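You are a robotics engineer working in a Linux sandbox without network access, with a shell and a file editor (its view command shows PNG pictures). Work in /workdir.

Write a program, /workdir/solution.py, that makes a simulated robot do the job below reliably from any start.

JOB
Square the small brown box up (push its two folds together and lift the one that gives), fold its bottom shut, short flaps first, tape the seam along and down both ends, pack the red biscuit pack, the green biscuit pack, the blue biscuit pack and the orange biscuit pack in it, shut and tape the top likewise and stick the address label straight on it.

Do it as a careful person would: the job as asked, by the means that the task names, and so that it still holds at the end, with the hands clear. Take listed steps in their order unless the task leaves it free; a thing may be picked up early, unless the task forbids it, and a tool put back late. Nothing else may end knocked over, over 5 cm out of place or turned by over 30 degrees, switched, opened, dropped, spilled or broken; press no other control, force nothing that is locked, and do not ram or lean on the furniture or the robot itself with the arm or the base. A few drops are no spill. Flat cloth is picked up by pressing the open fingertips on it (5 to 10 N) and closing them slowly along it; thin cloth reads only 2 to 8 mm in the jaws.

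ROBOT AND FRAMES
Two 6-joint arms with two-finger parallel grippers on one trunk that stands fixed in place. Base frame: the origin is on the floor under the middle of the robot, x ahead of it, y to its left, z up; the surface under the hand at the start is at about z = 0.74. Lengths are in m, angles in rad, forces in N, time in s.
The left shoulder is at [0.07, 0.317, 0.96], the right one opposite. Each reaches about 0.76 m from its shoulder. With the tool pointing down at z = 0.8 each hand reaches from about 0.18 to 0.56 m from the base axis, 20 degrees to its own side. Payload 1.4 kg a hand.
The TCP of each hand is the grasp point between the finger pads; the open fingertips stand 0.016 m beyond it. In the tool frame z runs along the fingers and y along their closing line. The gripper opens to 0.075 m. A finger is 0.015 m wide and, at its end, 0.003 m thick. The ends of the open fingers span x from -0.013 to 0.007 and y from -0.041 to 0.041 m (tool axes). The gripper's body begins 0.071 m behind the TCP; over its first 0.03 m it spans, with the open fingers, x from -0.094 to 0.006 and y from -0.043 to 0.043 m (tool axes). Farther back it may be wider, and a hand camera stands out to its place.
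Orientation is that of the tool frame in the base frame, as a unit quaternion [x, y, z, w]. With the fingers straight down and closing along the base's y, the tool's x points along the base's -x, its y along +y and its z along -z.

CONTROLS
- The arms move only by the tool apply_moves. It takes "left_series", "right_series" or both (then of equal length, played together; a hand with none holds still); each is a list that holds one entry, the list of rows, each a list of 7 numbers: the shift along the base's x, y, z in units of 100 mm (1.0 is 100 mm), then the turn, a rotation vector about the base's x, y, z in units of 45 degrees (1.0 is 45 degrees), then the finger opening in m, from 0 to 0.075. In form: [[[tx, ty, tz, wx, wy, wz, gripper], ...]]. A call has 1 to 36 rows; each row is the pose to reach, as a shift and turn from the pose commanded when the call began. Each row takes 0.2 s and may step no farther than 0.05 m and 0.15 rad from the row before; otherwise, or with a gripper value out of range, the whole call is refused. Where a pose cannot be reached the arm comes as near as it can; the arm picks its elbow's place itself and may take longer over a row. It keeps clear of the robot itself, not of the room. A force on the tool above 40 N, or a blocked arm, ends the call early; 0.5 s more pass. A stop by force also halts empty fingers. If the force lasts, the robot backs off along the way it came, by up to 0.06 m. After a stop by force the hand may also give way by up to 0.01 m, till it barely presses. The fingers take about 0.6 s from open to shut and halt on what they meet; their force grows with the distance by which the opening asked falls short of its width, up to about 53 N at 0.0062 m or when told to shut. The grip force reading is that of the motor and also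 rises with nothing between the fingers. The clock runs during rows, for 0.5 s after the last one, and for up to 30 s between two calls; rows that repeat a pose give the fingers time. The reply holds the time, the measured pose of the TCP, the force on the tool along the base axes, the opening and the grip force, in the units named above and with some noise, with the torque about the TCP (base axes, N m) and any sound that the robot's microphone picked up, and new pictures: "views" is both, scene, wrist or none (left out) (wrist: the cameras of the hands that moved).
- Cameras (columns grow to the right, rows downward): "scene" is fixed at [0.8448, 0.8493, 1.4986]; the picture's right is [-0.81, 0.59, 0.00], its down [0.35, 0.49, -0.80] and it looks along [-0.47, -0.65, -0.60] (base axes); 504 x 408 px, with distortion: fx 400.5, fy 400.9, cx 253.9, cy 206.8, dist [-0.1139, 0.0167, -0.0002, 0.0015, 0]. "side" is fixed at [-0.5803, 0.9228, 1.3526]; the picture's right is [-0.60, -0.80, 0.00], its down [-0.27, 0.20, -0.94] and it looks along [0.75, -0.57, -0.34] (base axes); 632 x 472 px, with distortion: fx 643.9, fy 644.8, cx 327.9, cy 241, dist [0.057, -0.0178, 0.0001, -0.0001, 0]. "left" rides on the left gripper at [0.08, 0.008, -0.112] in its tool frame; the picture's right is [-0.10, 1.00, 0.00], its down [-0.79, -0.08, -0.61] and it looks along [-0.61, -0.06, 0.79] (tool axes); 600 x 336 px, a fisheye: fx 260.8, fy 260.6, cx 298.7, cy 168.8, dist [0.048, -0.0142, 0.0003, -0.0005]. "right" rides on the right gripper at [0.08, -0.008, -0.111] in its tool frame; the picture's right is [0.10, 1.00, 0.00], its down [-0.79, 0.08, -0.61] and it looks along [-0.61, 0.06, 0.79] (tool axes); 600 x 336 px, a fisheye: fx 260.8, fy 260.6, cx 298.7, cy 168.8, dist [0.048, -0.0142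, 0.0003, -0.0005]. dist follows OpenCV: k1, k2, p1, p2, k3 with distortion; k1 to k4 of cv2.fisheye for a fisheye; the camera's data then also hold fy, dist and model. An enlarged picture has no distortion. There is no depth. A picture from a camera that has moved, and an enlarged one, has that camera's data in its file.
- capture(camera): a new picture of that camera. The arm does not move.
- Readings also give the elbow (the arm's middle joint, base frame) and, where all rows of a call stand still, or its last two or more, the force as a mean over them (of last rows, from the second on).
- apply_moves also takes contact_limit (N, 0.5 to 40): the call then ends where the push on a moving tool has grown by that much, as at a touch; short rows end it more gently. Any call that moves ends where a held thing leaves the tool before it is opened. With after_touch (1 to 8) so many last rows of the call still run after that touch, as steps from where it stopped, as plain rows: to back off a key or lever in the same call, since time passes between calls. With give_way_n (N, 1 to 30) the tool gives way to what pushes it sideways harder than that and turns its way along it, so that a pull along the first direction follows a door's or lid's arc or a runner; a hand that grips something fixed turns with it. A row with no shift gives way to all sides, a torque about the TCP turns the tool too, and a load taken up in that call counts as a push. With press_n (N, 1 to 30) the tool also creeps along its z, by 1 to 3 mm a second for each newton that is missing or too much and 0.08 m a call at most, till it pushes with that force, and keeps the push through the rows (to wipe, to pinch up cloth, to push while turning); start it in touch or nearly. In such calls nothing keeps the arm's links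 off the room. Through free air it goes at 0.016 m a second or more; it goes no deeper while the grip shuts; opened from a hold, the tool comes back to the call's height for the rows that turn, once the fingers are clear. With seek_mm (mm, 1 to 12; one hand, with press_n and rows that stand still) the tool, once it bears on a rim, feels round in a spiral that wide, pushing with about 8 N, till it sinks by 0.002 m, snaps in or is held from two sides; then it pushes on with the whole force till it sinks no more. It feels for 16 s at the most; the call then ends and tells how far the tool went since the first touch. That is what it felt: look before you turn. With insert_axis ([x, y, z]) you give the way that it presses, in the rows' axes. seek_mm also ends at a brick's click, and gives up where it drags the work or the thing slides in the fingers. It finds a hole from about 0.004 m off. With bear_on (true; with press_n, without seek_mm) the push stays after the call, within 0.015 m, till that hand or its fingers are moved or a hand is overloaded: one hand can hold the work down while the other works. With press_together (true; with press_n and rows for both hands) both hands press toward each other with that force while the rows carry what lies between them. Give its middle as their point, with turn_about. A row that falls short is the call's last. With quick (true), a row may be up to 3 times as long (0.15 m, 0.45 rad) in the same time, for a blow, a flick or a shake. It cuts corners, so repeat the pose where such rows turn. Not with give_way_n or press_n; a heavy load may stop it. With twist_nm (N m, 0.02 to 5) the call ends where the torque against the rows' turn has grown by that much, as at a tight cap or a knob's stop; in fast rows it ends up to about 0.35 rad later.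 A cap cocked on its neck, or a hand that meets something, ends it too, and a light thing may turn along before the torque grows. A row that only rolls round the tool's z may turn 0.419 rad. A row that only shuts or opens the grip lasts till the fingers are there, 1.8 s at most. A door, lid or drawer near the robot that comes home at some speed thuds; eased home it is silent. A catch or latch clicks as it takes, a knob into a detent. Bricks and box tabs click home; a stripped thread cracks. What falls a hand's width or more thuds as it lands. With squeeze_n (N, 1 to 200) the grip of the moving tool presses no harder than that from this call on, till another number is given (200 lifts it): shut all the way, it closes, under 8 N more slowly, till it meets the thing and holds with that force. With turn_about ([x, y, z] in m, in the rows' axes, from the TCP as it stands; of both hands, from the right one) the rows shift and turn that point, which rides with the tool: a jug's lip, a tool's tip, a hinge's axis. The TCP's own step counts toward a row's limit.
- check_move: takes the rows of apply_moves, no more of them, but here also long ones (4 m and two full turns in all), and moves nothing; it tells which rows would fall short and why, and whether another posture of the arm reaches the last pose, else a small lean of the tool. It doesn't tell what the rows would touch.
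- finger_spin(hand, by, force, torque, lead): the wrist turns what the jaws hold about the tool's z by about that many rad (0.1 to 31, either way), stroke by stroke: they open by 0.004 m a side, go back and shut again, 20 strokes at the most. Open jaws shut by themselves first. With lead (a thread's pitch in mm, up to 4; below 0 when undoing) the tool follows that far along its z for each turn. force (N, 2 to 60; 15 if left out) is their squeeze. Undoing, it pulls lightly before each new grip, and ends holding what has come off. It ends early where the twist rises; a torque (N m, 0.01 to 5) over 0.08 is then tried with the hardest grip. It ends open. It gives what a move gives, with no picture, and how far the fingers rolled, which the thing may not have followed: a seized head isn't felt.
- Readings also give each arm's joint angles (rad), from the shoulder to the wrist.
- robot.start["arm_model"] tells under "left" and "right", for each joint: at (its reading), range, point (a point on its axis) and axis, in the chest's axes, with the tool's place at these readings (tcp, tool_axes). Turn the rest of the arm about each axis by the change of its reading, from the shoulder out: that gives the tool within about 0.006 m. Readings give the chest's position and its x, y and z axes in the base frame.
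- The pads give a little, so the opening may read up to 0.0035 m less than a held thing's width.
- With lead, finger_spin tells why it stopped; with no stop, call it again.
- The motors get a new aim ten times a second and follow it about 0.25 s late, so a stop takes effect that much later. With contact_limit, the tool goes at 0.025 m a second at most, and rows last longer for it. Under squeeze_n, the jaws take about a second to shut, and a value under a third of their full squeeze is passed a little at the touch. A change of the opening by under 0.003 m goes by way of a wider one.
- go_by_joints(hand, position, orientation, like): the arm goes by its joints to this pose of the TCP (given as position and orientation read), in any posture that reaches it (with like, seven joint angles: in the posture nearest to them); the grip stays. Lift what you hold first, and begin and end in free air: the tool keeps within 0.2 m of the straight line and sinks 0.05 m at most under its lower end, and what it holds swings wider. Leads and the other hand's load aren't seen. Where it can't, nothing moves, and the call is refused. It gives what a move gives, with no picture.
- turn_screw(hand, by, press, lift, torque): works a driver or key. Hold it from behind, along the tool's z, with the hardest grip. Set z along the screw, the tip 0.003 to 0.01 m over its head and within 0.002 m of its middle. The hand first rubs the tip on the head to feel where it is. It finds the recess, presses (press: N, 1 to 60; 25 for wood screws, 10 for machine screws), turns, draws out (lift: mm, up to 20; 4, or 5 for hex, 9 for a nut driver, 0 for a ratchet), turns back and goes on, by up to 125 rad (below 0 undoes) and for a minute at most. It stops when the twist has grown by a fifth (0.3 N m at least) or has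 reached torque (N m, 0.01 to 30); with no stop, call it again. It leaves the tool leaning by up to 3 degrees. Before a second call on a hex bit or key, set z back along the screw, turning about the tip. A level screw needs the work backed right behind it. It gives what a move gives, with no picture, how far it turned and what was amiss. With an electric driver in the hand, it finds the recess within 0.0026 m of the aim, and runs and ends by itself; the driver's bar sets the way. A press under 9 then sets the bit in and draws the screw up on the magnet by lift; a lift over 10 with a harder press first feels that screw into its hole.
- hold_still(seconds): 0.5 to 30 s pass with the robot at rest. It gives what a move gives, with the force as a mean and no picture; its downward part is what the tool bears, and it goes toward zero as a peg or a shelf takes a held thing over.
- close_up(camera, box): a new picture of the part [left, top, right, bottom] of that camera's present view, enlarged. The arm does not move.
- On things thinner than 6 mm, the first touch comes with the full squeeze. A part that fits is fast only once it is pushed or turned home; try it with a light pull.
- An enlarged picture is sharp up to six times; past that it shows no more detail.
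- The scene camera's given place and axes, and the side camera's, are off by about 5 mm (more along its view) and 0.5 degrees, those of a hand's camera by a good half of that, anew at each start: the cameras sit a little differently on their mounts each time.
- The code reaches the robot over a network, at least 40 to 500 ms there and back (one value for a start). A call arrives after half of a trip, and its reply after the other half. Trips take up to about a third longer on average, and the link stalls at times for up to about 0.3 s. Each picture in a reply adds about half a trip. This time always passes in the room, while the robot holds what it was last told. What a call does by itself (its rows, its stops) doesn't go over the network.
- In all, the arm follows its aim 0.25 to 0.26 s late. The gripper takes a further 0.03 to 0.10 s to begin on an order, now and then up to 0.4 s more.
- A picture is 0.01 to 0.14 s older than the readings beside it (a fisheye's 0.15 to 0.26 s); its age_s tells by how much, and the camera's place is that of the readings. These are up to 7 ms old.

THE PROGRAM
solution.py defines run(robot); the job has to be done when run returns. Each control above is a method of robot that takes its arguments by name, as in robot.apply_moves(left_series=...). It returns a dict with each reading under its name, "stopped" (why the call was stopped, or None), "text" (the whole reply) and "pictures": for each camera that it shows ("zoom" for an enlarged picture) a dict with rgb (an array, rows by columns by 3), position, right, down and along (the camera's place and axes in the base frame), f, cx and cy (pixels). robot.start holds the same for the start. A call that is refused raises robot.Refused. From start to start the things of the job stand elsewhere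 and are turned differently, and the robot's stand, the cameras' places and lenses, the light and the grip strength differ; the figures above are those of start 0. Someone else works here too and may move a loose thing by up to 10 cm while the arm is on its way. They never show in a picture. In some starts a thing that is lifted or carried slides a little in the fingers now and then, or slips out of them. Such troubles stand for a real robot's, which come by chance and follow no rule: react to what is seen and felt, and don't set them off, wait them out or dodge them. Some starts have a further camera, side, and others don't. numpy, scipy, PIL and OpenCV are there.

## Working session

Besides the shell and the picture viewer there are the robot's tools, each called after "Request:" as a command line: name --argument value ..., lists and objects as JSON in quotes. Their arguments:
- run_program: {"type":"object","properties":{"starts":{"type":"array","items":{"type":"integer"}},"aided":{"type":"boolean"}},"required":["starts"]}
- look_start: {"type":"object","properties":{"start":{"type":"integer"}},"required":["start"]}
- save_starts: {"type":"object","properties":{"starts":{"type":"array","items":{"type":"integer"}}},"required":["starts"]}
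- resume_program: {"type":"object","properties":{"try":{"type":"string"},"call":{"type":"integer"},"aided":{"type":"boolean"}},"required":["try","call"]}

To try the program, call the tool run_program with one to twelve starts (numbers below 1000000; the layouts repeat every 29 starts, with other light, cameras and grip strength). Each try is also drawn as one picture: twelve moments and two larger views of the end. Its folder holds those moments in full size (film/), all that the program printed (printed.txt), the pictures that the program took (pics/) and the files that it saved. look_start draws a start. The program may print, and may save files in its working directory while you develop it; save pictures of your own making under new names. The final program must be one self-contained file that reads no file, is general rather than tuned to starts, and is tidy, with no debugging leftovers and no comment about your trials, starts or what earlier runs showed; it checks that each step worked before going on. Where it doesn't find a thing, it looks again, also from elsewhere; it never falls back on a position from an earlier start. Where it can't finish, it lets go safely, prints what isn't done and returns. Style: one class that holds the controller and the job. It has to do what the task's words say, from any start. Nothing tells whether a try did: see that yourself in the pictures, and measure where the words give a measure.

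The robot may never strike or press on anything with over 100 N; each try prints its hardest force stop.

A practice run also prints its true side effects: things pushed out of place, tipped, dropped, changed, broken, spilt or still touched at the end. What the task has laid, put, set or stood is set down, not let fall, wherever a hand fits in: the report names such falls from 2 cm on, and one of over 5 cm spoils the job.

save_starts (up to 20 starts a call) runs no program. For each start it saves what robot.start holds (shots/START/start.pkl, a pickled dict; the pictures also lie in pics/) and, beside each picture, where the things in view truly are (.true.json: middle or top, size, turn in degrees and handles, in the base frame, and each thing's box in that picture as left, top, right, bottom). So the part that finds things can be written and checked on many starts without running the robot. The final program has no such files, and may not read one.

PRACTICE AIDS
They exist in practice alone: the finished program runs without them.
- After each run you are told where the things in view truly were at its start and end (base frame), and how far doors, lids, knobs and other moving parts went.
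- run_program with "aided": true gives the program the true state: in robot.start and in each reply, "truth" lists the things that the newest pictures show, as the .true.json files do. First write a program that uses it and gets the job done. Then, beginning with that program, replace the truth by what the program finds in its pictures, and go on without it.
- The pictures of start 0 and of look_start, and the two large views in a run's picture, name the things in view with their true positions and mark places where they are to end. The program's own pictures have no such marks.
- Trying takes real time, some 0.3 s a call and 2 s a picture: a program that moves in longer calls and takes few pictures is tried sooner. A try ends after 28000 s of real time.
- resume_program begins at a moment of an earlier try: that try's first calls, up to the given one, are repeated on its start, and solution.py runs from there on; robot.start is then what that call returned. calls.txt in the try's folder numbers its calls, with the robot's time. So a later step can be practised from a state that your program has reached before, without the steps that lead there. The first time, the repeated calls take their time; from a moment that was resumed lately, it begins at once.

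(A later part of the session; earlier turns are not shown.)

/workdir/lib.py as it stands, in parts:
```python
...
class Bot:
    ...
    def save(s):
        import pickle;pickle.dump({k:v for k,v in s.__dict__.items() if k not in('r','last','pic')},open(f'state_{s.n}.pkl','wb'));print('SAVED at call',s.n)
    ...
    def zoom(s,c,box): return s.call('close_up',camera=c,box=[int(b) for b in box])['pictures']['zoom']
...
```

Request:
run_program --starts '[146,149,151,153,155,157,159,162,165,170]' --aided false

```text
start 146: the program ran to its end; ended at 1117 s after 639 calls; force stops 0; side effects: none; picture: runs/080_start146/film.png
truly, at the start (base frame, m): small brown box middle [0.444, 0.055, 0.742], turned -90.0 degrees; red biscuit pack middle [0.437, 0.325, 0.767], turned 93.0 degrees; small brown box inside top [0.402, 0.055, 0.818], turned -90.0 degrees; green biscuit pack middle [0.532, 0.337, 0.767], turned 96.0 degrees; blue biscuit pack middle [0.418, 0.467, 0.767], turned 99.0 degrees; orange biscuit pack middle [0.513, 0.48, 0.767], turned 102.0 degrees; address label middle [0.5, -0.485, 0.823], turned -90.0 degrees; red tape gun middle [0.454, -0.323, 0.777], turned 5.0 degrees; tape board middle [0.455, -0.405, 0.744], turned -90.0 degrees; label feeder middle [0.526, -0.485, 0.785], turned -90.0 degrees; small brown box right bottom flap middle [0.362, -0.13, 0.744], turned to -0.0 degrees (shut 90.0, open 0.0); small brown box back bottom flap middle [0.358, -0.095, 0.751], turned to 0.0 degrees (shut 90.0, open 0.0); small brown box back wall middle [0.445, -0.095, 0.751], turned to 178.0 degrees (shut 90.0, open 0.0); pack board middle [0.475, 0.402, 0.744], turned 8.0 degrees; small brown box back top flap middle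 [0.531, -0.095, 0.751], turned to 0.0 degrees (shut 90.0, open 0.0)
truly, at the end (base frame, m): small brown box middle [0.44, 0.11, 0.79], turned -7.0 degrees; red biscuit pack middle [0.381, 0.082, 0.766], turned 179.0 degrees; small brown box inside top [0.431, 0.034, 0.748], turned -7.0 degrees; green biscuit pack middle [0.489, 0.07, 0.766], turned 171.0 degrees; blue biscuit pack middle [0.377, 0.018, 0.766], turned 173.0 degrees; orange biscuit pack middle [0.483, 0.006, 0.766], turned 175.0 degrees; address label middle [0.436, 0.01, 0.84], turned -96.0 degrees; small brown box left top flap middle [0.359, 0.042, 0.834], turned to 89.9 degrees (shut 90.0, open 0.0); small brown box front top flap middle [0.435, 0.072, 0.838], turned to 90.2 degrees (shut 90.0, open 0.0); red tape gun middle [0.453, -0.321, 0.777], turned 6.0 degrees; small brown box left wall middle [0.321, 0.046, 0.79], turned to 89.4 degrees (shut 90.0, open 0.0); small brown box back wall middle [0.424, -0.043, 0.79], turned to 90.6 degrees (shut 90.0, open 0.0); small brown box back top flap middle [0.428, -0.005, 0.838], turned to 89.8 degrees (shut 90.0, open 0.0); tape board middle [0.455, -0.405, 0.744], turned -90.0 degrees; small brown box left bottom flap middle [0.359, 0.042, 0.745], turned to 89.7 degrees (shut 90.0, open 0.0); pack board middle [0.475, 0.402, 0.744], turned 8.0 degrees
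truly, parts that move: small brown box right bottom flap turns from 90 (shut) to 0 (open) degrees: -0 at the start, -0 to 115 on the way, 89.7 at the end; small brown box back bottom flap turns from 90 (shut) to 0 (open) degrees: 0 at the start, -0.8 to 90.3 on the way, 90 at the end; small brown box back wall turns from 90 (shut) to 0 (open) degrees: 178 at the start, 45 to 178 on the way, 90.6 at the end; small brown box back top flap turns from 90 (shut) to 0 (open) degrees: 0 at the start, -1.8 to 90.3 on the way, 89.8 at the end; small brown box right top flap turns from 90 (shut) to 0 (open) degrees: -0 at the start, -0 to 114.5 on the way, 89.9 at the end; small brown box left bottom flap turns from 90 (shut) to 0 (open) degrees: 0 at the start, 0 to 116 on the way, 89.7 at the end; small brown box left wall turns from 90 (shut) to 0 (open) degrees: 2 at the start, 2 to 135 on the way, 89.4 at the end; small brown box front bottom flap turns from 90 (shut) to 0 (open) degrees: 0 at the start, -0.2 to 90.3 on the way, 90 at the end

start 149: the program ran to its end; ended at 1337 s after 653 calls; force stops 0; side effects: none; picture: runs/080_start149/film.png
truly, at the start (base frame, m): small brown box middle [0.465, 0.202, 0.742], turned -98.0 degrees; red biscuit pack middle [0.399, 0.496, 0.767], turned -3.0 degrees; small brown box inside top [0.424, 0.208, 0.818], turned -98.0 degrees; green biscuit pack middle [0.401, 0.4, 0.767], turned 0.0 degrees; blue biscuit pack middle [0.543, 0.499, 0.767], turned 3.0 degrees; orange biscuit pack middle [0.545, 0.403, 0.767], turned 6.0 degrees; address label middle [0.534, -0.34, 0.823], turned -91.0 degrees; small brown box back bottom flap middle [0.358, 0.066, 0.751], turned to 0.0 degrees (shut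 90.0, open 0.0); small brown box right bottom flap middle [0.357, 0.03, 0.744], turned to -0.0 degrees (shut 90.0, open 0.0); small brown box back wall middle [0.444, 0.054, 0.751], turned to 178.0 degrees (shut 90.0, open 0.0); small brown box left bottom flap middle [0.389, 0.248, 0.748], turned to 0.0 degrees (shut 90.0, open 0.0); pack board middle [0.472, 0.449, 0.744], turned -89.0 degrees; small brown box front bottom flap middle [0.38, 0.214, 0.742], turned to 0.0 degrees (shut 90.0, open 0.0); small brown box left wall middle [0.47, 0.237, 0.748], turned to 2.0 degrees (shut 90.0, open 0.0); small brown box back top flap middle [0.529, 0.041, 0.751], turned to 0.0 degrees (shut 90.0, open 0.0); red tape gun middle [0.492, -0.177, 0.777], turned 4.0 degrees
truly, at the end (base frame, m): small brown box middle [0.438, 0.128, 0.79], turned -5.0 degrees; red biscuit pack middle [0.381, 0.097, 0.766], turned -2.0 degrees; small brown box inside top [0.431, 0.051, 0.748], turned -5.0 degrees; green biscuit pack middle [0.49, 0.087, 0.766], turned -9.0 degrees; blue biscuit pack middle [0.378, 0.033, 0.766], turned -6.0 degrees; orange biscuit pack middle [0.484, 0.024, 0.766], turned -4.0 degrees; address label middle [0.43, 0.02, 0.84], turned -97.0 degrees; small brown box left top flap middle [0.359, 0.058, 0.834], turned to 89.9 degrees (shut 90.0, open 0.0); small brown box front top flap middle [0.434, 0.09, 0.838], turned to 90.2 degrees (shut 90.0, open 0.0); small brown box left wall middle [0.321, 0.061, 0.79], turned to 89.1 degrees (shut 90.0, open 0.0); tape board middle [0.491, -0.259, 0.744], turned -91.0 degrees; red tape gun middle [0.49, -0.177, 0.777], turned 4.0 degrees; small brown box back top flap middle [0.43, 0.013, 0.838], turned to 89.7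 degrees (shut 90.0, open 0.0); small brown box left bottom flap middle [0.359, 0.058, 0.745], turned to 89.7 degrees (shut 90.0, open 0.0); small brown box back wall middle [0.426, -0.025, 0.79], turned to 90.9 degrees (shut 90.0, open 0.0); small brown box front bottom flap middle [0.434, 0.09, 0.742], turned to 90.0 degrees (shut 90.0, open 0.0)
truly, parts that move: small brown box back bottom flap turns from 90 (shut) to 0 (open) degrees: 0 at the start, -2.1 to 90.3 on the way, 90 at the end; small brown box right bottom flap turns from 90 (shut) to 0 (open) degrees: -0 at the start, -0 to 117.3 on the way, 89.7 at the end; small brown box back wall turns from 90 (shut) to 0 (open) degrees: 178 at the start, 45 to 178 on the way, 90.9 at the end; small brown box left bottom flap turns from 90 (shut) to 0 (open) degrees: 0 at the start, 0 to 117.1 on the way, 89.7 at the end; small brown box front bottom flap turns from 90 (shut) to 0 (open) degrees: 0 at the start, -0.2 to 90.3 on the way, 90 at the end; small brown box left wall turns from 90 (shut) to 0 (open) degrees: 2 at the start, 2 to 135 on the way, 89.1 at the end; small brown box back top flap turns from 90 (shut) to 0 (open) degrees: 0 at the start, -2.6 to 90.3 on the way, 89.7 at the end; small brown box front top flap turns from 90 (shut) to 0 (open) degrees: 0 at the start, -1.5 to 90.3 on the way, 90.2 at the end

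start 151: the program ran to its end; ended at 1831 s after 700 calls; force stops 0; side effects: none; picture: runs/080_start151/film.png
truly, at the start (base frame, m): small brown box middle [0.507, 0.176, 0.742], turned -73.0 degrees; red biscuit pack middle [0.533, 0.61, 0.767], turned -66.0 degrees; small brown box inside top [0.467, 0.164, 0.818], turned -73.0 degrees; green biscuit pack middle [0.449, 0.564, 0.767], turned -63.0 degrees; blue biscuit pack middle [0.602, 0.483, 0.767], turned -60.0 degrees; orange biscuit pack middle [0.517, 0.437, 0.767], turned -57.0 degrees; address label middle [0.535, -0.385, 0.823], turned -88.0 degrees; small brown box back bottom flap middle [0.469, 0.007, 0.751], turned to 0.0 degrees (shut 90.0, open 0.0); small brown box front bottom flap middle [0.425, 0.151, 0.742], turned to 0.0 degrees (shut 90.0, open 0.0); small brown box left bottom flap middle [0.418, 0.185, 0.748], turned to 0.0 degrees (shut 90.0, open 0.0); small brown box back wall middle [0.551, 0.033, 0.751], turned to 178.0 degrees (shut 90.0, open 0.0); red tape gun middle [0.482, -0.224, 0.777], turned 7.0 degrees; small brown box left wall middle [0.497, 0.209, 0.748], turned to 2.0 degrees (shut 90.0, open 0.0); pack board middle [0.525, 0.523, 0.744], turned -152.0 degrees; small brown box back top flap middle [0.634, 0.058, 0.751], turned to 0.0 degrees (shut 90.0, open 0.0); tape board middle [0.487, -0.306, 0.744], turned -88.0 degrees
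truly, at the end (base frame, m): small brown box middle [0.377, -0.029, 0.864], turned -22.0 degrees; red biscuit pack middle [0.533, 0.61, 0.767], turned -66.0 degrees; small brown box inside top [0.406, 0.042, 0.906], turned -22.0 degrees; green biscuit pack middle [0.449, 0.564, 0.767], turned -63.0 degrees; blue biscuit pack middle [0.602, 0.483, 0.767], turned -60.0 degrees; orange biscuit pack middle [0.517, 0.437, 0.767], turned -57.0 degrees; address label middle [0.535, -0.385, 0.823], turned -88.0 degrees; small brown box left bottom flap middle [0.337, 0.07, 0.91], turned to 87.2 degrees (shut 90.0, open 0.0); small brown box left wall middle [0.302, 0.084, 0.864], turned to 89.8 degrees (shut 90.0, open 0.0); small brown box back bottom flap middle [0.423, 0.086, 0.935], turned to 52.5 degrees (shut 90.0, open 0.0); small brown box back wall middle [0.434, 0.114, 0.864], turned to 90.2 degrees (shut 90.0, open 0.0); small brown box left top flap middle [0.303, 0.084, 0.782], turned to 0.9 degrees (shut 90.0, open 0.0); small brown box front bottom flap middle [0.389, -0.001, 0.935], turned to 52.4 degrees (shut 90.0, open 0.0); small brown box back top flap middle [0.434, 0.113, 0.778], turned to 0.8 degrees (shut 90.0, open 0.0); small brown box right bottom flap middle [0.474, 0.015, 0.91], turned to 87.2 degrees (shut 90.0, open 0.0); tape board middle [0.487, -0.306, 0.744], turned -88.0 degrees
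truly, parts that move: small brown box back bottom flap turns from 90 (shut) to 0 (open) degrees: 0 at the start, -1.5 to 90.3 on the way, 52.5 at the end; small brown box front bottom flap turns from 90 (shut) to 0 (open) degrees: 0 at the start, -0.2 to 90.3 on the way, 52.4 at the end; small brown box left bottom flap turns from 90 (shut) to 0 (open) degrees: 0 at the start, 0 to 119 on the way, 87.2 at the end; small brown box back wall turns from 90 (shut) to 0 (open) degrees: 178 at the start, 45 to 178 on the way, 90.2 at the end; small brown box left wall turns from 90 (shut) to 0 (open) degrees: 2 at the start, 2 to 135 on the way, 89.8 at the end; small brown box back top flap turns from 90 (shut) to 0 (open) degrees: 0 at the start, -1.9 to 1.3 on the way, 0.8 at the end; small brown box front top flap turns from 90 (shut) to 0 (open) degrees: 0 at the start, 0 to 5.5 on the way, 0.7 at the end; small brown box left top flap turns from 90 (shut) to 0 (open) degrees: 0 at the start, 0 to 3.8 on the way, 0.9 at the end
Trouble: stopped in row 9 (right hand): the held thing left the tool; the commanded pose is now the measured one
Trouble: cannot find the gun
Trouble: cannot find the gun
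Trouble: cannot find the gun
Trouble: cannot find the gun
Trouble: cannot find the gun
Trouble: cannot find the gun
Trouble: giving up after five tries
Trouble: cannot find the gun
Trouble: cannot find the gun
Trouble: cannot find the gun
Trouble: cannot find the gun
Trouble: cannot find the gun
Trouble: giving up after five tries
Trouble: cannot find the gun
Trouble: cannot find the gun
Trouble: cannot find the gun
Trouble: cannot find the gun
Trouble: cannot find the gun
Trouble: giving up after five tries
Not done: shut and tape the bottom; lay the box down; set it upright; pack the red pack; pack the green pack; pack the blue pack; pack the orange pack; fold the short top flaps; shut and tape the top; put the tape gun back; turn the box for the label; stick the label on; press the label on

start 153: the program ran to its end; ended at 1188 s after 666 calls; force stops 0; side effects: none; picture: runs/080_start153/film.png
truly, at the start (base frame, m): small brown box middle [0.526, 0.083, 0.742], turned -96.0 degrees; red biscuit pack middle [0.442, 0.579, 0.767], turned -62.0 degrees; small brown box inside top [0.484, 0.088, 0.818], turned -96.0 degrees; green biscuit pack middle [0.361, 0.528, 0.767], turned -59.0 degrees; blue biscuit pack middle [0.52, 0.458, 0.767], turned -56.0 degrees; orange biscuit pack middle [0.439, 0.406, 0.767], turned -53.0 degrees; address label middle [0.523, -0.432, 0.823], turned -89.0 degrees; tape board middle [0.477, -0.353, 0.744], turned -89.0 degrees; red tape gun middle [0.475, -0.271, 0.777], turned 6.0 degrees; label feeder middle [0.549, -0.432, 0.785], turned -89.0 degrees; pack board middle [0.44, 0.493, 0.744], turned -147.0 degrees; small brown box right bottom flap middle [0.424, -0.092, 0.744], turned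 to -0.0 degrees (shut 90.0, open 0.0); small brown box back bottom flap middle [0.424, -0.056, 0.751], turned to 0.0 degrees (shut 90.0, open 0.0); small brown box right wall middle [0.506, -0.101, 0.744], turned to 2.0 degrees (shut 90.0, open 0.0); small brown box back wall middle [0.51, -0.066, 0.751], turned to 178.0 degrees (shut 90.0, open 0.0)
truly, at the end (base frame, m): small brown box middle [0.439, 0.092, 0.79], turned -6.0 degrees; red biscuit pack middle [0.38, 0.06, 0.766], turned 0.0 degrees; small brown box inside top [0.43, 0.016, 0.748], turned -6.0 degrees; green biscuit pack middle [0.488, 0.052, 0.766], turned -12.0 degrees; blue biscuit pack middle [0.381, 0.002, 0.766], turned -7.0 degrees; orange biscuit pack middle [0.48, -0.012, 0.766], turned -6.0 degrees; address label middle [0.435, -0.01, 0.84], turned -97.0 degrees; small brown box left top flap middle [0.358, 0.024, 0.834], turned to 89.9 degrees (shut 90.0, open 0.0); small brown box front top flap middle [0.434, 0.054, 0.838], turned to 90.2 degrees (shut 90.0, open 0.0); small brown box left wall middle [0.32, 0.028, 0.79], turned to 88.9 degrees (shut 90.0, open 0.0); red tape gun middle [0.473, -0.27, 0.777], turned 6.0 degrees; small brown box back wall middle [0.424, -0.061, 0.79], turned to 91.1 degrees (shut 90.0, open 0.0); small brown box back top flap middle [0.429, -0.023, 0.838], turned to 90.0 degrees (shut 90.0, open 0.0); tape board middle [0.477, -0.353, 0.744], turned -89.0 degrees; small brown box left bottom flap middle [0.358, 0.024, 0.745], turned to 89.7 degrees (shut 90.0, open 0.0); small brown box front bottom flap middle [0.434, 0.054, 0.742], turned to 90.0 degrees (shut 90.0, open 0.0)
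truly, parts that move: small brown box right bottom flap turns from 90 (shut) to 0 (open) degrees: -0 at the start, -0 to 120.6 on the way, 89.7 at the end; small brown box back bottom flap turns from 90 (shut) to 0 (open) degrees: 0 at the start, -1.4 to 90.3 on the way, 90 at the end; small brown box right wall turns from 90 (shut) to 0 (open) degrees: 2 at the start, 2 to 135 on the way, 88.9 at the end; small brown box back wall turns from 90 (shut) to 0 (open) degrees: 178 at the start, 45 to 178 on the way, 91.1 at the end; small brown box left bottom flap turns from 90 (shut) to 0 (open) degrees: 0 at the start, 0 to 119.5 on the way, 89.7 at the end; small brown box front bottom flap turns from 90 (shut) to 0 (open) degrees: 0 at the start, -0.3 to 90.3 on the way, 90 at the end; small brown box left wall turns from 90 (shut) to 0 (open) degrees: 2 at the start, 2 to 135 on the way, 88.9 at the end; small brown box left top flap turns from 90 (shut) to 0 (open) degrees: 0 at the start, 0 to 115.6 on the way, 89.9 at the end
Trouble: a pose is out of reach

start 155: the program ran to its end; ended at 1111 s after 662 calls; force stops 0; side effects: none; picture: runs/080_start155/film.png
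truly, at the start (base frame, m): small brown box middle [0.427, 0.123, 0.742], turned -80.0 degrees; red biscuit pack middle [0.376, 0.363, 0.767], turned 69.0 degrees; small brown box inside top [0.385, 0.115, 0.818], turned -80.0 degrees; green biscuit pack middle [0.468, 0.336, 0.767], turned 72.0 degrees; blue biscuit pack middle [0.417, 0.501, 0.767], turned 75.0 degrees; orange biscuit pack middle [0.509, 0.474, 0.767], turned 78.0 degrees; address label middle [0.503, -0.435, 0.823], turned -90.0 degrees; tape board middle [0.457, -0.355, 0.744], turned -90.0 degrees; red tape gun middle [0.456, -0.273, 0.777], turned 5.0 degrees; label feeder middle [0.529, -0.435, 0.785], turned -90.0 degrees; pack board middle [0.443, 0.418, 0.744], turned -16.0 degrees; small brown box right bottom flap middle [0.379, -0.074, 0.744], turned to -0.0 degrees (shut 90.0, open 0.0); small brown box left bottom flap middle [0.339, 0.143, 0.748], turned to 0.0 degrees (shut 90.0, open 0.0); small brown box left wall middle [0.42, 0.157, 0.748], turned to 2.0 degrees (shut 90.0, open 0.0); small brown box back bottom flap middle [0.368, -0.04, 0.751], turned to 0.0 degrees (shut 90.0, open 0.0); small brown box right wall middle [0.46, -0.06, 0.744], turned to 2.0 degrees (shut 90.0, open 0.0)
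truly, at the end (base frame, m): small brown box middle [0.437, 0.104, 0.79], turned -7.0 degrees; red biscuit pack middle [0.377, 0.073, 0.766], turned 177.0 degrees; small brown box inside top [0.428, 0.028, 0.748], turned -7.0 degrees; green biscuit pack middle [0.487, 0.064, 0.766], turned 171.0 degrees; blue biscuit pack middle [0.372, 0.012, 0.766], turned -7.0 degrees; orange biscuit pack middle [0.48, 0.002, 0.766], turned -4.0 degrees; address label middle [0.429, 0.001, 0.84], turned -97.0 degrees; small brown box left top flap middle [0.357, 0.037, 0.834], turned to 89.9 degrees (shut 90.0, open 0.0); small brown box front top flap middle [0.433, 0.066, 0.838], turned to 90.2 degrees (shut 90.0, open 0.0); red tape gun middle [0.454, -0.278, 0.777], turned 6.0 degrees; small brown box left wall middle [0.319, 0.041, 0.79], turned to 88.7 degrees (shut 90.0, open 0.0); tape board middle [0.458, -0.356, 0.744], turned -90.0 degrees; small brown box back wall middle [0.422, -0.049, 0.79], turned to 91.3 degrees (shut 90.0, open 0.0); small brown box back top flap middle [0.426, -0.011, 0.838], turned to 89.9 degrees (shut 90.0, open 0.0); pack board middle [0.443, 0.418, 0.744], turned -16.0 degrees; small brown box left bottom flap middle [0.357, 0.037, 0.745], turned to 89.7 degrees (shut 90.0, open 0.0)
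truly, parts that move: small brown box right bottom flap turns from 90 (shut) to 0 (open) degrees: -0 at the start, -0 to 121.4 on the way, 89.7 at the end; small brown box left bottom flap turns from 90 (shut) to 0 (open) degrees: 0 at the start, 0 to 117.5 on the way, 89.7 at the end; small brown box left wall turns from 90 (shut) to 0 (open) degrees: 2 at the start, 2 to 135 on the way, 88.7 at the end; small brown box back bottom flap turns from 90 (shut) to 0 (open) degrees: 0 at the start, -2 to 90.3 on the way, 90 at the end; small brown box right wall turns from 90 (shut) to 0 (open) degrees: 2 at the start, 2 to 135 on the way, 88.7 at the end; small brown box back wall turns from 90 (shut) to 0 (open) degrees: 178 at the start, 45 to 178 on the way, 91.3 at the end; small brown box front bottom flap turns from 90 (shut) to 0 (open) degrees: 0 at the start, -0.2 to 90.3 on the way, 90 at the end; small brown box left top flap turns from 90 (shut) to 0 (open) degrees: 0 at the start, 0 to 114.5 on the way, 89.9 at the end

start 157: the program ran to its end; ended at 1206 s after 660 calls; force stops 0; side effects: none; picture: runs/080_start157/film.png
truly, at the start (base frame, m): small brown box middle [0.467, 0.11, 0.742], turned -88.0 degrees; red biscuit pack middle [0.584, 0.385, 0.767], turned 158.0 degrees; small brown box inside top [0.425, 0.109, 0.818], turned -88.0 degrees; green biscuit pack middle [0.613, 0.477, 0.767], turned 161.0 degrees; blue biscuit pack middle [0.447, 0.428, 0.767], turned 164.0 degrees; orange biscuit pack middle [0.475, 0.519, 0.767], turned 167.0 degrees; address label middle [0.569, -0.487, 0.823], turned -91.0 degrees; small brown box back bottom flap middle [0.386, -0.043, 0.751], turned to 0.0 degrees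 (shut 90.0, open 0.0); small brown box front bottom flap middle [0.381, 0.107, 0.742], turned to 0.0 degrees (shut 90.0, open 0.0); small brown box left bottom flap middle [0.383, 0.142, 0.748], turned to 0.0 degrees (shut 90.0, open 0.0); small brown box back wall middle [0.472, -0.04, 0.751], turned to 178.0 degrees (shut 90.0, open 0.0); small brown box left wall middle [0.466, 0.145, 0.748], turned to 2.0 degrees (shut 90.0, open 0.0); small brown box back top flap middle [0.559, -0.036, 0.751], turned to 0.0 degrees (shut 90.0, open 0.0); small brown box front top flap middle [0.553, 0.113, 0.742], turned to 0.0 degrees (shut 90.0, open 0.0); small brown box left top flap middle [0.548, 0.148, 0.748], turned to 0.0 degrees (shut 90.0, open 0.0); pack board middle [0.53, 0.452, 0.744], turned 73.0 degrees
truly, at the end (base frame, m): small brown box middle [0.438, 0.107, 0.79], turned -5.0 degrees; red biscuit pack middle [0.379, 0.075, 0.766], turned 178.0 degrees; small brown box inside top [0.431, 0.031, 0.748], turned -5.0 degrees; green biscuit pack middle [0.486, 0.068, 0.766], turned 171.0 degrees; blue biscuit pack middle [0.374, 0.016, 0.766], turned 174.0 degrees; orange biscuit pack middle [0.479, 0.003, 0.766], turned 175.0 degrees; address label middle [0.437, 0.006, 0.84], turned -95.0 degrees; small brown box left top flap middle [0.358, 0.038, 0.834], turned to 89.9 degrees (shut 90.0, open 0.0); small brown box front top flap middle [0.434, 0.069, 0.838], turned to 90.2 degrees (shut 90.0, open 0.0); small brown box left wall middle [0.32, 0.041, 0.79], turned to 89.7 degrees (shut 90.0, open 0.0); small brown box back wall middle [0.425, -0.046, 0.79], turned to 90.3 degrees (shut 90.0, open 0.0); small brown box back top flap middle [0.428,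 -0.008, 0.838], turned to 89.8 degrees (shut 90.0, open 0.0); small brown box left bottom flap middle [0.358, 0.038, 0.745], turned to 89.7 degrees (shut 90.0, open 0.0); small brown box front bottom flap middle [0.434, 0.069, 0.742], turned to 90.0 degrees (shut 90.0, open 0.0); red tape gun middle [0.529, -0.324, 0.777], turned 3.0 degrees; tape board middle [0.526, -0.406, 0.744], turned -91.0 degrees
truly, parts that move: small brown box back bottom flap turns from 90 (shut) to 0 (open) degrees: 0 at the start, -2.1 to 90.3 on the way, 90 at the end; small brown box front bottom flap turns from 90 (shut) to 0 (open) degrees: 0 at the start, -0.2 to 90.3 on the way, 90 at the end; small brown box left bottom flap turns from 90 (shut) to 0 (open) degrees: 0 at the start, 0 to 120.1 on the way, 89.7 at the end; small brown box back wall turns from 90 (shut) to 0 (open) degrees: 178 at the start, 45 to 178 on the way, 90.3 at the end; small brown box left wall turns from 90 (shut) to 0 (open) degrees: 2 at the start, 2 to 135 on the way, 89.7 at the end; small brown box back top flap turns from 90 (shut) to 0 (open) degrees: 0 at the start, -2.1 to 90.3 on the way, 89.8 at the end; small brown box front top flap turns from 90 (shut) to 0 (open) degrees: 0 at the start, -2.6 to 90.3 on the way, 90.2 at the end; small brown box left top flap turns from 90 (shut) to 0 (open) degrees: 0 at the start, 0 to 114.5 on the way, 89.9 at the end

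start 159: the program ran to its end; ended at 1127 s after 677 calls; force stops 0; side effects: none; picture: runs/080_start159/film.png
truly, at the start (base frame, m): small brown box middle [0.489, 0.088, 0.742], turned -118.0 degrees; red biscuit pack middle [0.47, 0.387, 0.767], turned 41.0 degrees; small brown box inside top [0.452, 0.108, 0.818], turned -118.0 degrees; green biscuit pack middle [0.538, 0.319, 0.767], turned 44.0 degrees; blue biscuit pack middle [0.572, 0.489, 0.767], turned 47.0 degrees; orange biscuit pack middle [0.64, 0.421, 0.767], turned 50.0 degrees; address label middle [0.553, -0.488, 0.823], turned -97.0 degrees; small brown box right bottom flap middle [0.329, -0.036, 0.744], turned to -0.0 degrees (shut 90.0, open 0.0); small brown box back bottom flap middle [0.342, -0.003, 0.751], turned to 0.0 degrees (shut 90.0, open 0.0); small brown box back wall middle [0.418, -0.044, 0.751], turned to 178.0 degrees (shut 90.0, open 0.0); small brown box back top flap middle [0.494, -0.085, 0.751], turned to 0.0 degrees (shut 90.0, open 0.0); small brown box front bottom flap middle [0.413, 0.129, 0.742], turned to 0.0 degrees (shut 90.0, open 0.0); small brown box left bottom flap middle [0.433, 0.158, 0.748], turned to 0.0 degrees (shut 90.0, open 0.0); small brown box left wall middle [0.506, 0.119, 0.748], turned to 2.0 degrees (shut 90.0, open 0.0); small brown box front top flap middle [0.565, 0.047, 0.742], turned to 0.0 degrees (shut 90.0, open 0.0); small brown box left top flap middle [0.579, 0.08, 0.748], turned to 0.0 degrees (shut 90.0, open 0.0)
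truly, at the end (base frame, m): small brown box middle [0.449, 0.107, 0.79], turned -6.0 degrees; red biscuit pack middle [0.387, 0.077, 0.766], turned -1.0 degrees; small brown box inside top [0.44, 0.031, 0.748], turned -6.0 degrees; green biscuit pack middle [0.495, 0.068, 0.766], turned -15.0 degrees; blue biscuit pack middle [0.384, 0.016, 0.766], turned -7.0 degrees; orange biscuit pack middle [0.489, 0.004, 0.766], turned -5.0 degrees; address label middle [0.444, 0.002, 0.84], turned -96.0 degrees; small brown box left top flap middle [0.368, 0.039, 0.834], turned to 89.9 degrees (shut 90.0, open 0.0); small brown box front top flap middle [0.445, 0.069, 0.838], turned to 90.2 degrees (shut 90.0, open 0.0); small brown box left wall middle [0.33, 0.043, 0.79], turned to 89.3 degrees (shut 90.0, open 0.0); small brown box back wall middle [0.434, -0.046, 0.79], turned to 90.7 degrees (shut 90.0, open 0.0); small brown box back top flap middle [0.438, -0.008, 0.838], turned to 89.8 degrees (shut 90.0, open 0.0); small brown box left bottom flap middle [0.368, 0.039, 0.745], turned to 89.7 degrees (shut 90.0, open 0.0); small brown box front bottom flap middle [0.445, 0.069, 0.742], turned to 90.0 degrees (shut 90.0, open 0.0); red tape gun middle [0.53, -0.327, 0.777], turned -3.0 degrees; small brown box right top flap middle [0.514, 0.022, 0.834], turned to 89.9 degrees (shut 90.0, open 0.0)
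truly, parts that move: small brown box right bottom flap turns from 90 (shut) to 0 (open) degrees: -0 at the start, -0 to 117.6 on the way, 89.7 at the end; small brown box back bottom flap turns from 90 (shut) to 0 (open) degrees: 0 at the start, -3.1 to 90.3 on the way, 90 at the end; small brown box back wall turns from 90 (shut) to 0 (open) degrees: 178 at the start, 45 to 178 on the way, 90.7 at the end; small brown box back top flap turns from 90 (shut) to 0 (open) degrees: 0 at the start, -1.3 to 90.3 on the way, 89.8 at the end; small brown box front bottom flap turns from 90 (shut) to 0 (open) degrees: 0 at the start, -0.5 to 90.3 on the way, 90 at the end; small brown box left bottom flap turns from 90 (shut) to 0 (open) degrees: 0 at the start, 0 to 119.1 on the way, 89.7 at the end; small brown box left wall turns from 90 (shut) to 0 (open) degrees: 2 at the start, 2 to 135 on the way, 89.3 at the end; small brown box front top flap turns from 90 (shut) to 0 (open) degrees: 0 at the start, -2.3 to 90.3 on the way, 90.2 at the end

start 162: the program ran to its end; ended at 1262 s after 665 calls; force stops 0; side effects: none; picture: runs/080_start162/film.png
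truly, at the start (base frame, m): small brown box middle [0.527, 0.058, 0.742], turned -97.0 degrees; red biscuit pack middle [0.591, 0.454, 0.767], turned -68.0 degrees; small brown box inside top [0.486, 0.063, 0.818], turned -97.0 degrees; green biscuit pack middle [0.505, 0.412, 0.767], turned -65.0 degrees; blue biscuit pack middle [0.654, 0.325, 0.767], turned -62.0 degrees; orange biscuit pack middle [0.568, 0.283, 0.767], turned -59.0 degrees; address label middle [0.592, -0.49, 0.823], turned -95.0 degrees; small brown box back bottom flap middle [0.423, -0.08, 0.751], turned to 0.0 degrees (shut 90.0, open 0.0); small brown box right bottom flap middle [0.422, -0.115, 0.744], turned to -0.0 degrees (shut 90.0, open 0.0); small brown box front bottom flap middle [0.442, 0.069, 0.742], turned to 0.0 degrees (shut 90.0, open 0.0); small brown box left bottom flap middle [0.45, 0.103, 0.748], turned to 0.0 degrees (shut 90.0, open 0.0); small brown box back wall middle [0.509, -0.091, 0.751], turned to 178.0 degrees (shut 90.0, open 0.0); small brown box left wall middle [0.532, 0.093, 0.748], turned to 2.0 degrees (shut 90.0, open 0.0); small brown box back top flap middle [0.594, -0.102, 0.751], turned to 0.0 degrees (shut 90.0, open 0.0); small brown box right top flap middle [0.586, -0.136, 0.744], turned to -0.0 degrees (shut 90.0, open 0.0); small brown box front top flap middle [0.613, 0.047, 0.742], turned to 0.0 degrees (shut 90.0, open 0.0)
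truly, at the end (base frame, m): small brown box middle [0.432, 0.073, 0.79], turned -6.0 degrees; red biscuit pack middle [0.376, 0.041, 0.766], turned -1.0 degrees; small brown box inside top [0.424, -0.003, 0.748], turned -6.0 degrees; green biscuit pack middle [0.482, 0.033, 0.766], turned -9.0 degrees; blue biscuit pack middle [0.374, -0.019, 0.766], turned 174.0 degrees; orange biscuit pack middle [0.475, -0.032, 0.766], turned -5.0 degrees; address label middle [0.426, -0.033, 0.84], turned -96.0 degrees; small brown box back top flap middle [0.423, -0.042, 0.838], turned to 89.8 degrees (shut 90.0, open 0.0); small brown box back wall middle [0.419, -0.08, 0.79], turned to 91.0 degrees (shut 90.0, open 0.0); small brown box left top flap middle [0.352, 0.004, 0.834], turned to 89.9 degrees (shut 90.0, open 0.0); small brown box front top flap middle [0.428, 0.035, 0.838], turned to 90.2 degrees (shut 90.0, open 0.0); small brown box left wall middle [0.314, 0.007, 0.79], turned to 89.0 degrees (shut 90.0, open 0.0); small brown box back bottom flap middle [0.423, -0.042, 0.742], turned to 90.0 degrees (shut 90.0, open 0.0); small brown box right top flap middle [0.499, -0.012, 0.834], turned to 89.9 degrees (shut 90.0, open 0.0); small brown box left bottom flap middle [0.352, 0.004, 0.745], turned to 89.7 degrees (shut 90.0, open 0.0); small brown box front bottom flap middle [0.428, 0.035, 0.742], turned to 90.0 degrees (shut 90.0, open 0.0)
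truly, parts that move: small brown box back bottom flap turns from 90 (shut) to 0 (open) degrees: 0 at the start, -1.6 to 90.3 on the way, 90 at the end; small brown box right bottom flap turns from 90 (shut) to 0 (open) degrees: -0 at the start, -0 to 117 on the way, 89.7 at the end; small brown box front bottom flap turns from 90 (shut) to 0 (open) degrees: 0 at the start, -1.5 to 90.3 on the way, 90 at the end; small brown box left bottom flap turns from 90 (shut) to 0 (open) degrees: 0 at the start, 0 to 112.6 on the way, 89.7 at the end; small brown box back wall turns from 90 (shut) to 0 (open) degrees: 178 at the start, 45 to 178 on the way, 91 at the end; small brown box left wall turns from 90 (shut) to 0 (open) degrees: 2 at the start, 2 to 135 on the way, 89 at the end; small brown box back top flap turns from 90 (shut) to 0 (open) degrees: 0 at the start, -1.4 to 90.3 on the way, 89.8 at the end; small brown box right top flap turns from 90 (shut) to 0 (open) degrees: -0 at the start, -0 to 118.4 on the way, 89.9 at the end

start 165: the program ran to its end; ended at 1143 s after 643 calls; force stops 0; side effects: none; picture: runs/080_start165/film.png
truly, at the start (base frame, m): small brown box middle [0.493, 0.068, 0.742], turned -106.0 degrees; red biscuit pack middle [0.567, 0.452, 0.767], turned -90.0 degrees; small brown box inside top [0.453, 0.079, 0.819], turned -106.0 degrees; green biscuit pack middle [0.471, 0.444, 0.767], turned -87.0 degrees; blue biscuit pack middle [0.579, 0.309, 0.767], turned -84.0 degrees; orange biscuit pack middle [0.484, 0.301, 0.767], turned -81.0 degrees; address label middle [0.568, -0.476, 0.823], turned -85.0 degrees; small brown box back bottom flap middle [0.369, -0.052, 0.751], turned to 0.0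 degrees (shut 90.0, open 0.0); small brown box right bottom flap middle [0.363, -0.087, 0.744], turned to -0.0 degrees (shut 90.0, open 0.0); small brown box back wall middle [0.452, -0.076, 0.751], turned to 178.0 degrees (shut 90.0, open 0.0); small brown box front bottom flap middle [0.41, 0.092, 0.742], turned to -0.0 degrees (shut 90.0, open 0.0); small brown box left bottom flap middle [0.424, 0.124, 0.748], turned to 0.0 degrees (shut 90.0, open 0.0); small brown box left wall middle [0.503, 0.102, 0.748], turned to 2.0 degrees (shut 90.0, open 0.0); small brown box back top flap middle [0.535, -0.1, 0.751], turned to 0.0 degrees (shut 90.0, open 0.0); small brown box front top flap middle [0.576, 0.044, 0.742], turned to -0.0 degrees (shut 90.0, open 0.0); small brown box left top flap middle [0.582, 0.079, 0.748], turned to 0.0 degrees (shut 90.0, open 0.0)
truly, at the end (base frame, m): small brown box middle [0.448, 0.105, 0.79], turned -6.0 degrees; red biscuit pack middle [0.388, 0.076, 0.766], turned 3.0 degrees; small brown box inside top [0.44, 0.029, 0.748], turned -6.0 degrees; green biscuit pack middle [0.495, 0.067, 0.766], turned -13.0 degrees; blue biscuit pack middle [0.39, 0.015, 0.766], turned 175.0 degrees; orange biscuit pack middle [0.489, 0.0, 0.766], turned -5.0 degrees; address label middle [0.445, 0.002, 0.84], turned -96.0 degrees; small brown box left top flap middle [0.369, 0.037, 0.834], turned to 89.9 degrees (shut 90.0, open 0.0); small brown box front top flap middle [0.444, 0.067, 0.838], turned to 90.2 degrees (shut 90.0, open 0.0); small brown box left wall middle [0.331, 0.039, 0.79], turned to 88.5 degrees (shut 90.0, open 0.0); small brown box back wall middle [0.437, -0.048, 0.79], turned to 91.5 degrees (shut 90.0, open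 0.0); small brown box back top flap middle [0.44, -0.01, 0.838], turned to 89.9 degrees (shut 90.0, open 0.0); red tape gun middle [0.509, -0.32, 0.777], turned 10.0 degrees; small brown box left bottom flap middle [0.369, 0.037, 0.745], turned to 89.7 degrees (shut 90.0, open 0.0); small brown box front bottom flap middle [0.444, 0.067, 0.742], turned to 90.0 degrees (shut 90.0, open 0.0); pack board middle [0.525, 0.377, 0.744], turned -175.0 degrees
truly, parts that move: small brown box back bottom flap turns from 90 (shut) to 0 (open) degrees: 0 at the start, -1.1 to 90.3 on the way, 90 at the end; small brown box right bottom flap turns from 90 (shut) to 0 (open) degrees: -0 at the start, -0 to 118.3 on the way, 89.7 at the end; small brown box back wall turns from 90 (shut) to 0 (open) degrees: 178 at the start, 45 to 178 on the way, 91.5 at the end; small brown box front bottom flap turns from 90 (shut) to 0 (open) degrees: -0 at the start, -0.3 to 90.3 on the way, 90 at the end; small brown box left bottom flap turns from 90 (shut) to 0 (open) degrees: 0 at the start, 0 to 118.6 on the way, 89.7 at the end; small brown box left wall turns from 90 (shut) to 0 (open) degrees: 2 at the start, 2 to 135 on the way, 88.5 at the end; small brown box back top flap turns from 90 (shut) to 0 (open) degrees: 0 at the start, -1.5 to 90.3 on the way, 89.9 at the end; small brown box front top flap turns from 90 (shut) to 0 (open) degrees: -0 at the start, -2.1 to 90.3 on the way, 90.2 at the end

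start 170: the program ran to its end; ended at 1086 s after 653 calls; force stops 0; side effects: none; picture: runs/080_start170/film.png
truly, at the start (base frame, m): small brown box middle [0.369, 0.082, 0.742], turned -62.0 degrees; red biscuit pack middle [0.472, 0.338, 0.767], turned 141.0 degrees; small brown box inside top [0.332, 0.062, 0.818], turned -62.0 degrees; green biscuit pack middle [0.526, 0.417, 0.767], turned 144.0 degrees; blue biscuit pack middle [0.353, 0.419, 0.767], turned 147.0 degrees; orange biscuit pack middle [0.407, 0.498, 0.767], turned 150.0 degrees; address label middle [0.503, -0.476, 0.823], turned -87.0 degrees; small brown box left bottom flap middle [0.28, 0.074, 0.748], turned to 0.0 degrees (shut 90.0, open 0.0); small brown box front bottom flap middle [0.293, 0.041, 0.742], turned to 0.0 degrees (shut 90.0, open 0.0); small brown box back bottom flap middle [0.364, -0.091, 0.751], turned to 0.0 degrees (shut 90.0, open 0.0); small brown box left wall middle [0.352, 0.113, 0.748], turned to 2.0 degrees (shut 90.0, open 0.0); small brown box back wall middle [0.44, -0.05, 0.751], turned to 178.0 degrees (shut 90.0, open 0.0); pack board middle [0.44, 0.418, 0.744], turned 56.0 degrees; small brown box left top flap middle [0.425, 0.152, 0.748], turned to 0.0 degrees (shut 90.0, open 0.0); small brown box front top flap middle [0.445, 0.123, 0.742], turned to 0.0 degrees (shut 90.0, open 0.0); small brown box back top flap middle [0.516, -0.009, 0.751], turned to 0.0 degrees (shut 90.0, open 0.0)
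truly, at the end (base frame, m): small brown box middle [0.449, 0.105, 0.79], turned -6.0 degrees; red biscuit pack middle [0.387, 0.075, 0.766], turned 179.0 degrees; small brown box inside top [0.441, 0.028, 0.748], turned -6.0 degrees; green biscuit pack middle [0.498, 0.065, 0.766], turned 165.0 degrees; blue biscuit pack middle [0.386, 0.011, 0.766], turned 175.0 degrees; orange biscuit pack middle [0.49, -0.001, 0.766], turned 175.0 degrees; address label middle [0.44, 0.0, 0.84], turned -95.0 degrees; small brown box left top flap middle [0.369, 0.036, 0.834], turned to 89.9 degrees (shut 90.0, open 0.0); red tape gun middle [0.449, -0.318, 0.777], turned 7.0 degrees; small brown box front top flap middle [0.445, 0.067, 0.838], turned to 90.2 degrees (shut 90.0, open 0.0); small brown box left wall middle [0.331, 0.039, 0.79], turned to 89.1 degrees (shut 90.0, open 0.0); small brown box back wall middle [0.435, -0.048, 0.79], turned to 90.9 degrees (shut 90.0, open 0.0); tape board middle [0.454, -0.399, 0.744], turned -87.0 degrees; small brown box back top flap middle [0.439, -0.01, 0.838], turned to 89.8 degrees (shut 90.0, open 0.0); pack board middle [0.44, 0.418, 0.744], turned 56.0 degrees; small brown box left bottom flap middle [0.369, 0.036, 0.745], turned to 89.7 degrees (shut 90.0, open 0.0)
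truly, parts that move: small brown box left bottom flap turns from 90 (shut) to 0 (open) degrees: 0 at the start, 0 to 117.5 on the way, 89.7 at the end; small brown box front bottom flap turns from 90 (shut) to 0 (open) degrees: 0 at the start, -0.4 to 90.3 on the way, 90 at the end; small brown box back bottom flap turns from 90 (shut) to 0 (open) degrees: 0 at the start, -1.6 to 90.3 on the way, 90 at the end; small brown box left wall turns from 90 (shut) to 0 (open) degrees: 2 at the start, 2 to 135 on the way, 89.1 at the end; small brown box back wall turns from 90 (shut) to 0 (open) degrees: 178 at the start, 45 to 178 on the way, 90.9 at the end; small brown box left top flap turns from 90 (shut) to 0 (open) degrees: 0 at the start, 0 to 116.4 on the way, 89.9 at the end; small brown box front top flap turns from 90 (shut) to 0 (open) degrees: 0 at the start, -2.1 to 90.3 on the way, 90.2 at the end; small brown box back top flap turns from 90 (shut) to 0 (open) degrees: 0 at the start, -1.7 to 90.3 on the way, 89.8 at the end
```

```bash
cd /workdir; cmp solution.py packer_079.py && echo same; timeout 40 python3 - <<'E'
from PIL import Image,ImageDraw;import glob
W=Image.new('RGB',(1600,3*320+500))
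for i,n in enumerate((146,149,153,155,157,159,162,165,170)):
    z=sorted(glob.glob(f'runs/080_start{n}/pics/*zoom.png'),key=lambda f:int(f.split('/')[-1].split('_')[0]))
    x,y=i%4*400,i//4*320
    im=Image.open(z[-2] if len(glob.glob(f'runs/080_start{n}/pics/000_side.png')) else z[-1]).convert('RGB')
    W.paste(im.resize((400,320)),(x,y));ImageDraw.Draw(W).text((x+4,y+4),str(n),fill='yellow')
f=Image.open('runs/080_start151/film.png').convert('RGB')
W.paste(f.resize((1050,820)),(480,640))
W.save('pics/a.png')
E
```

```text
same
```

View /workdir/pics/a.png

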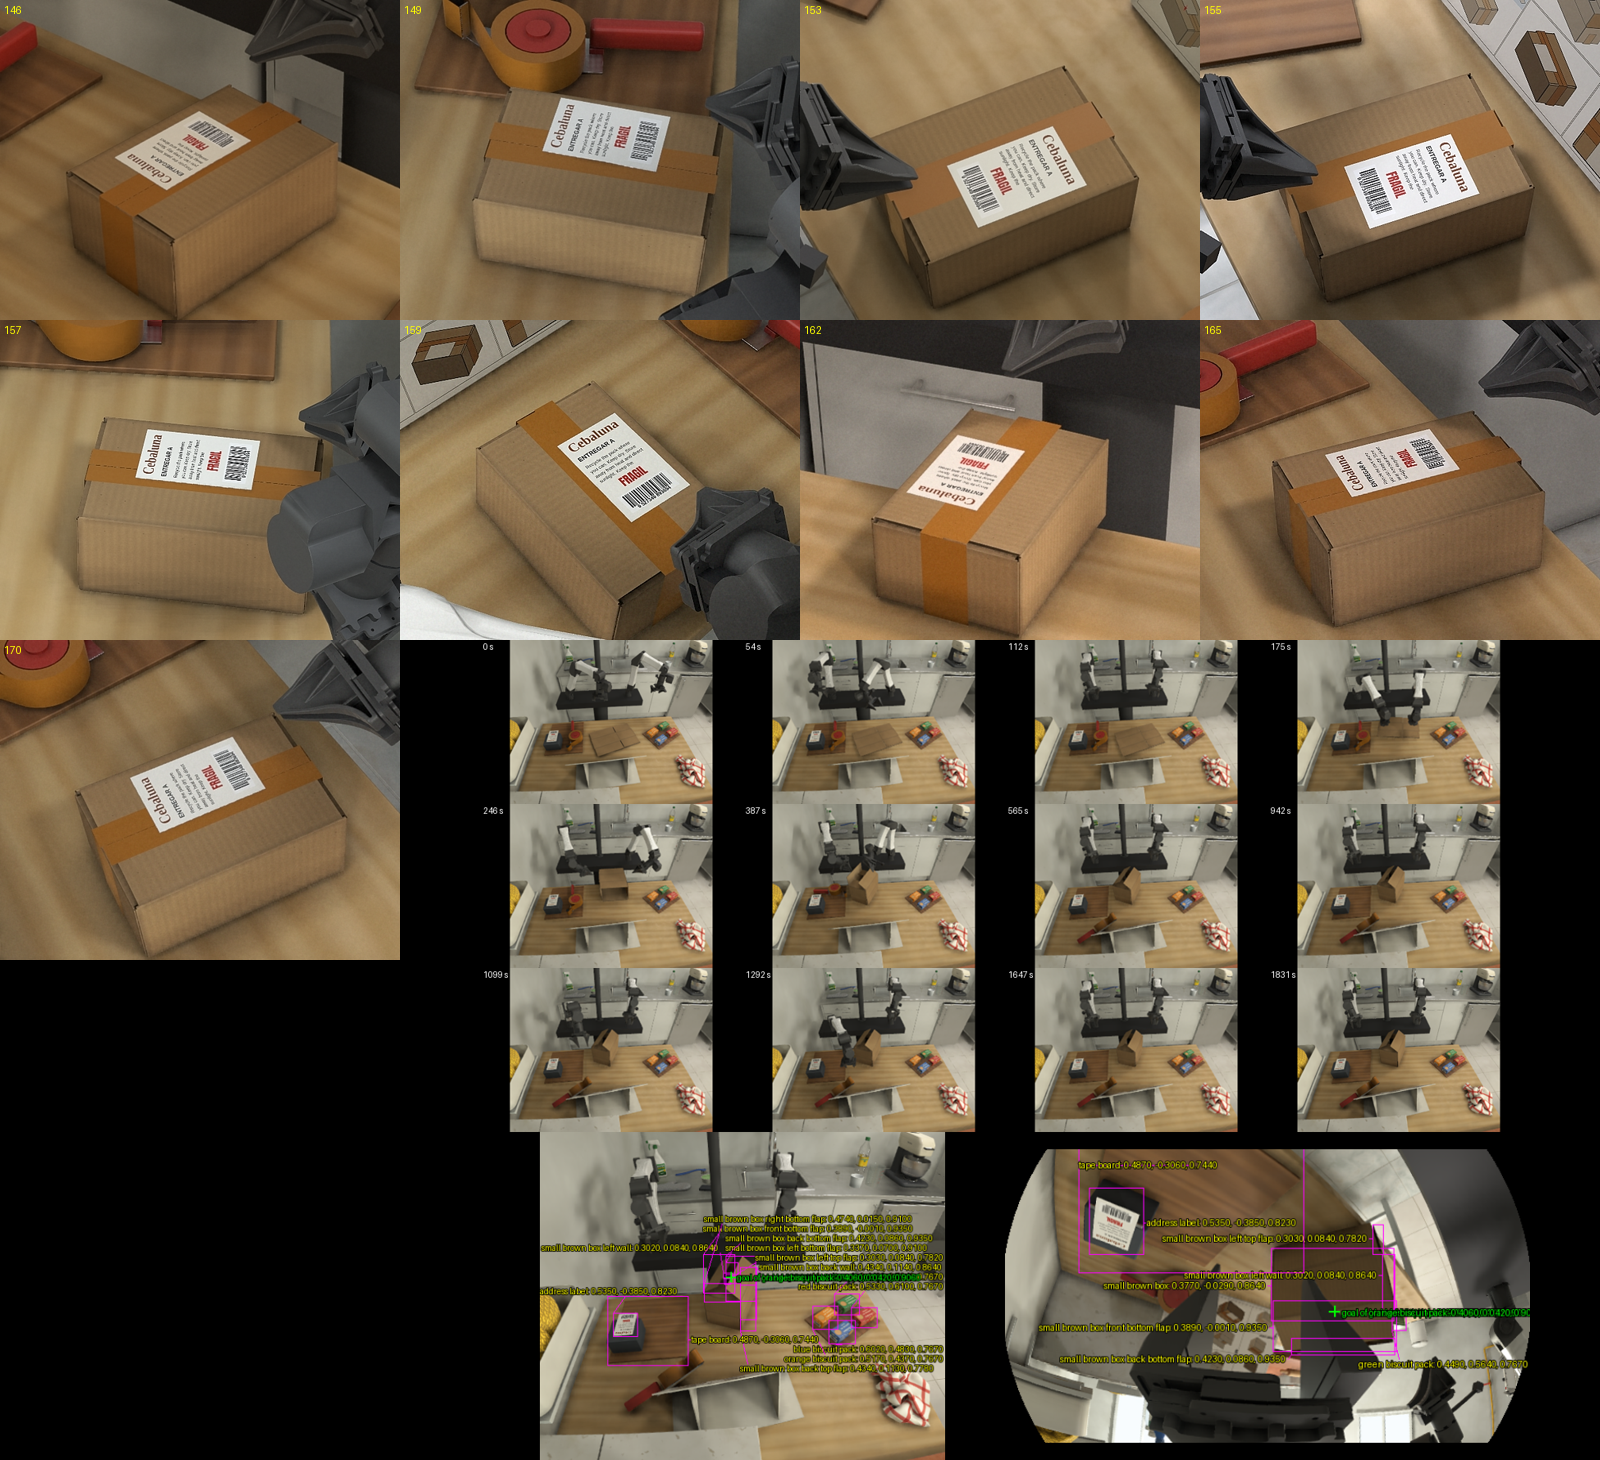

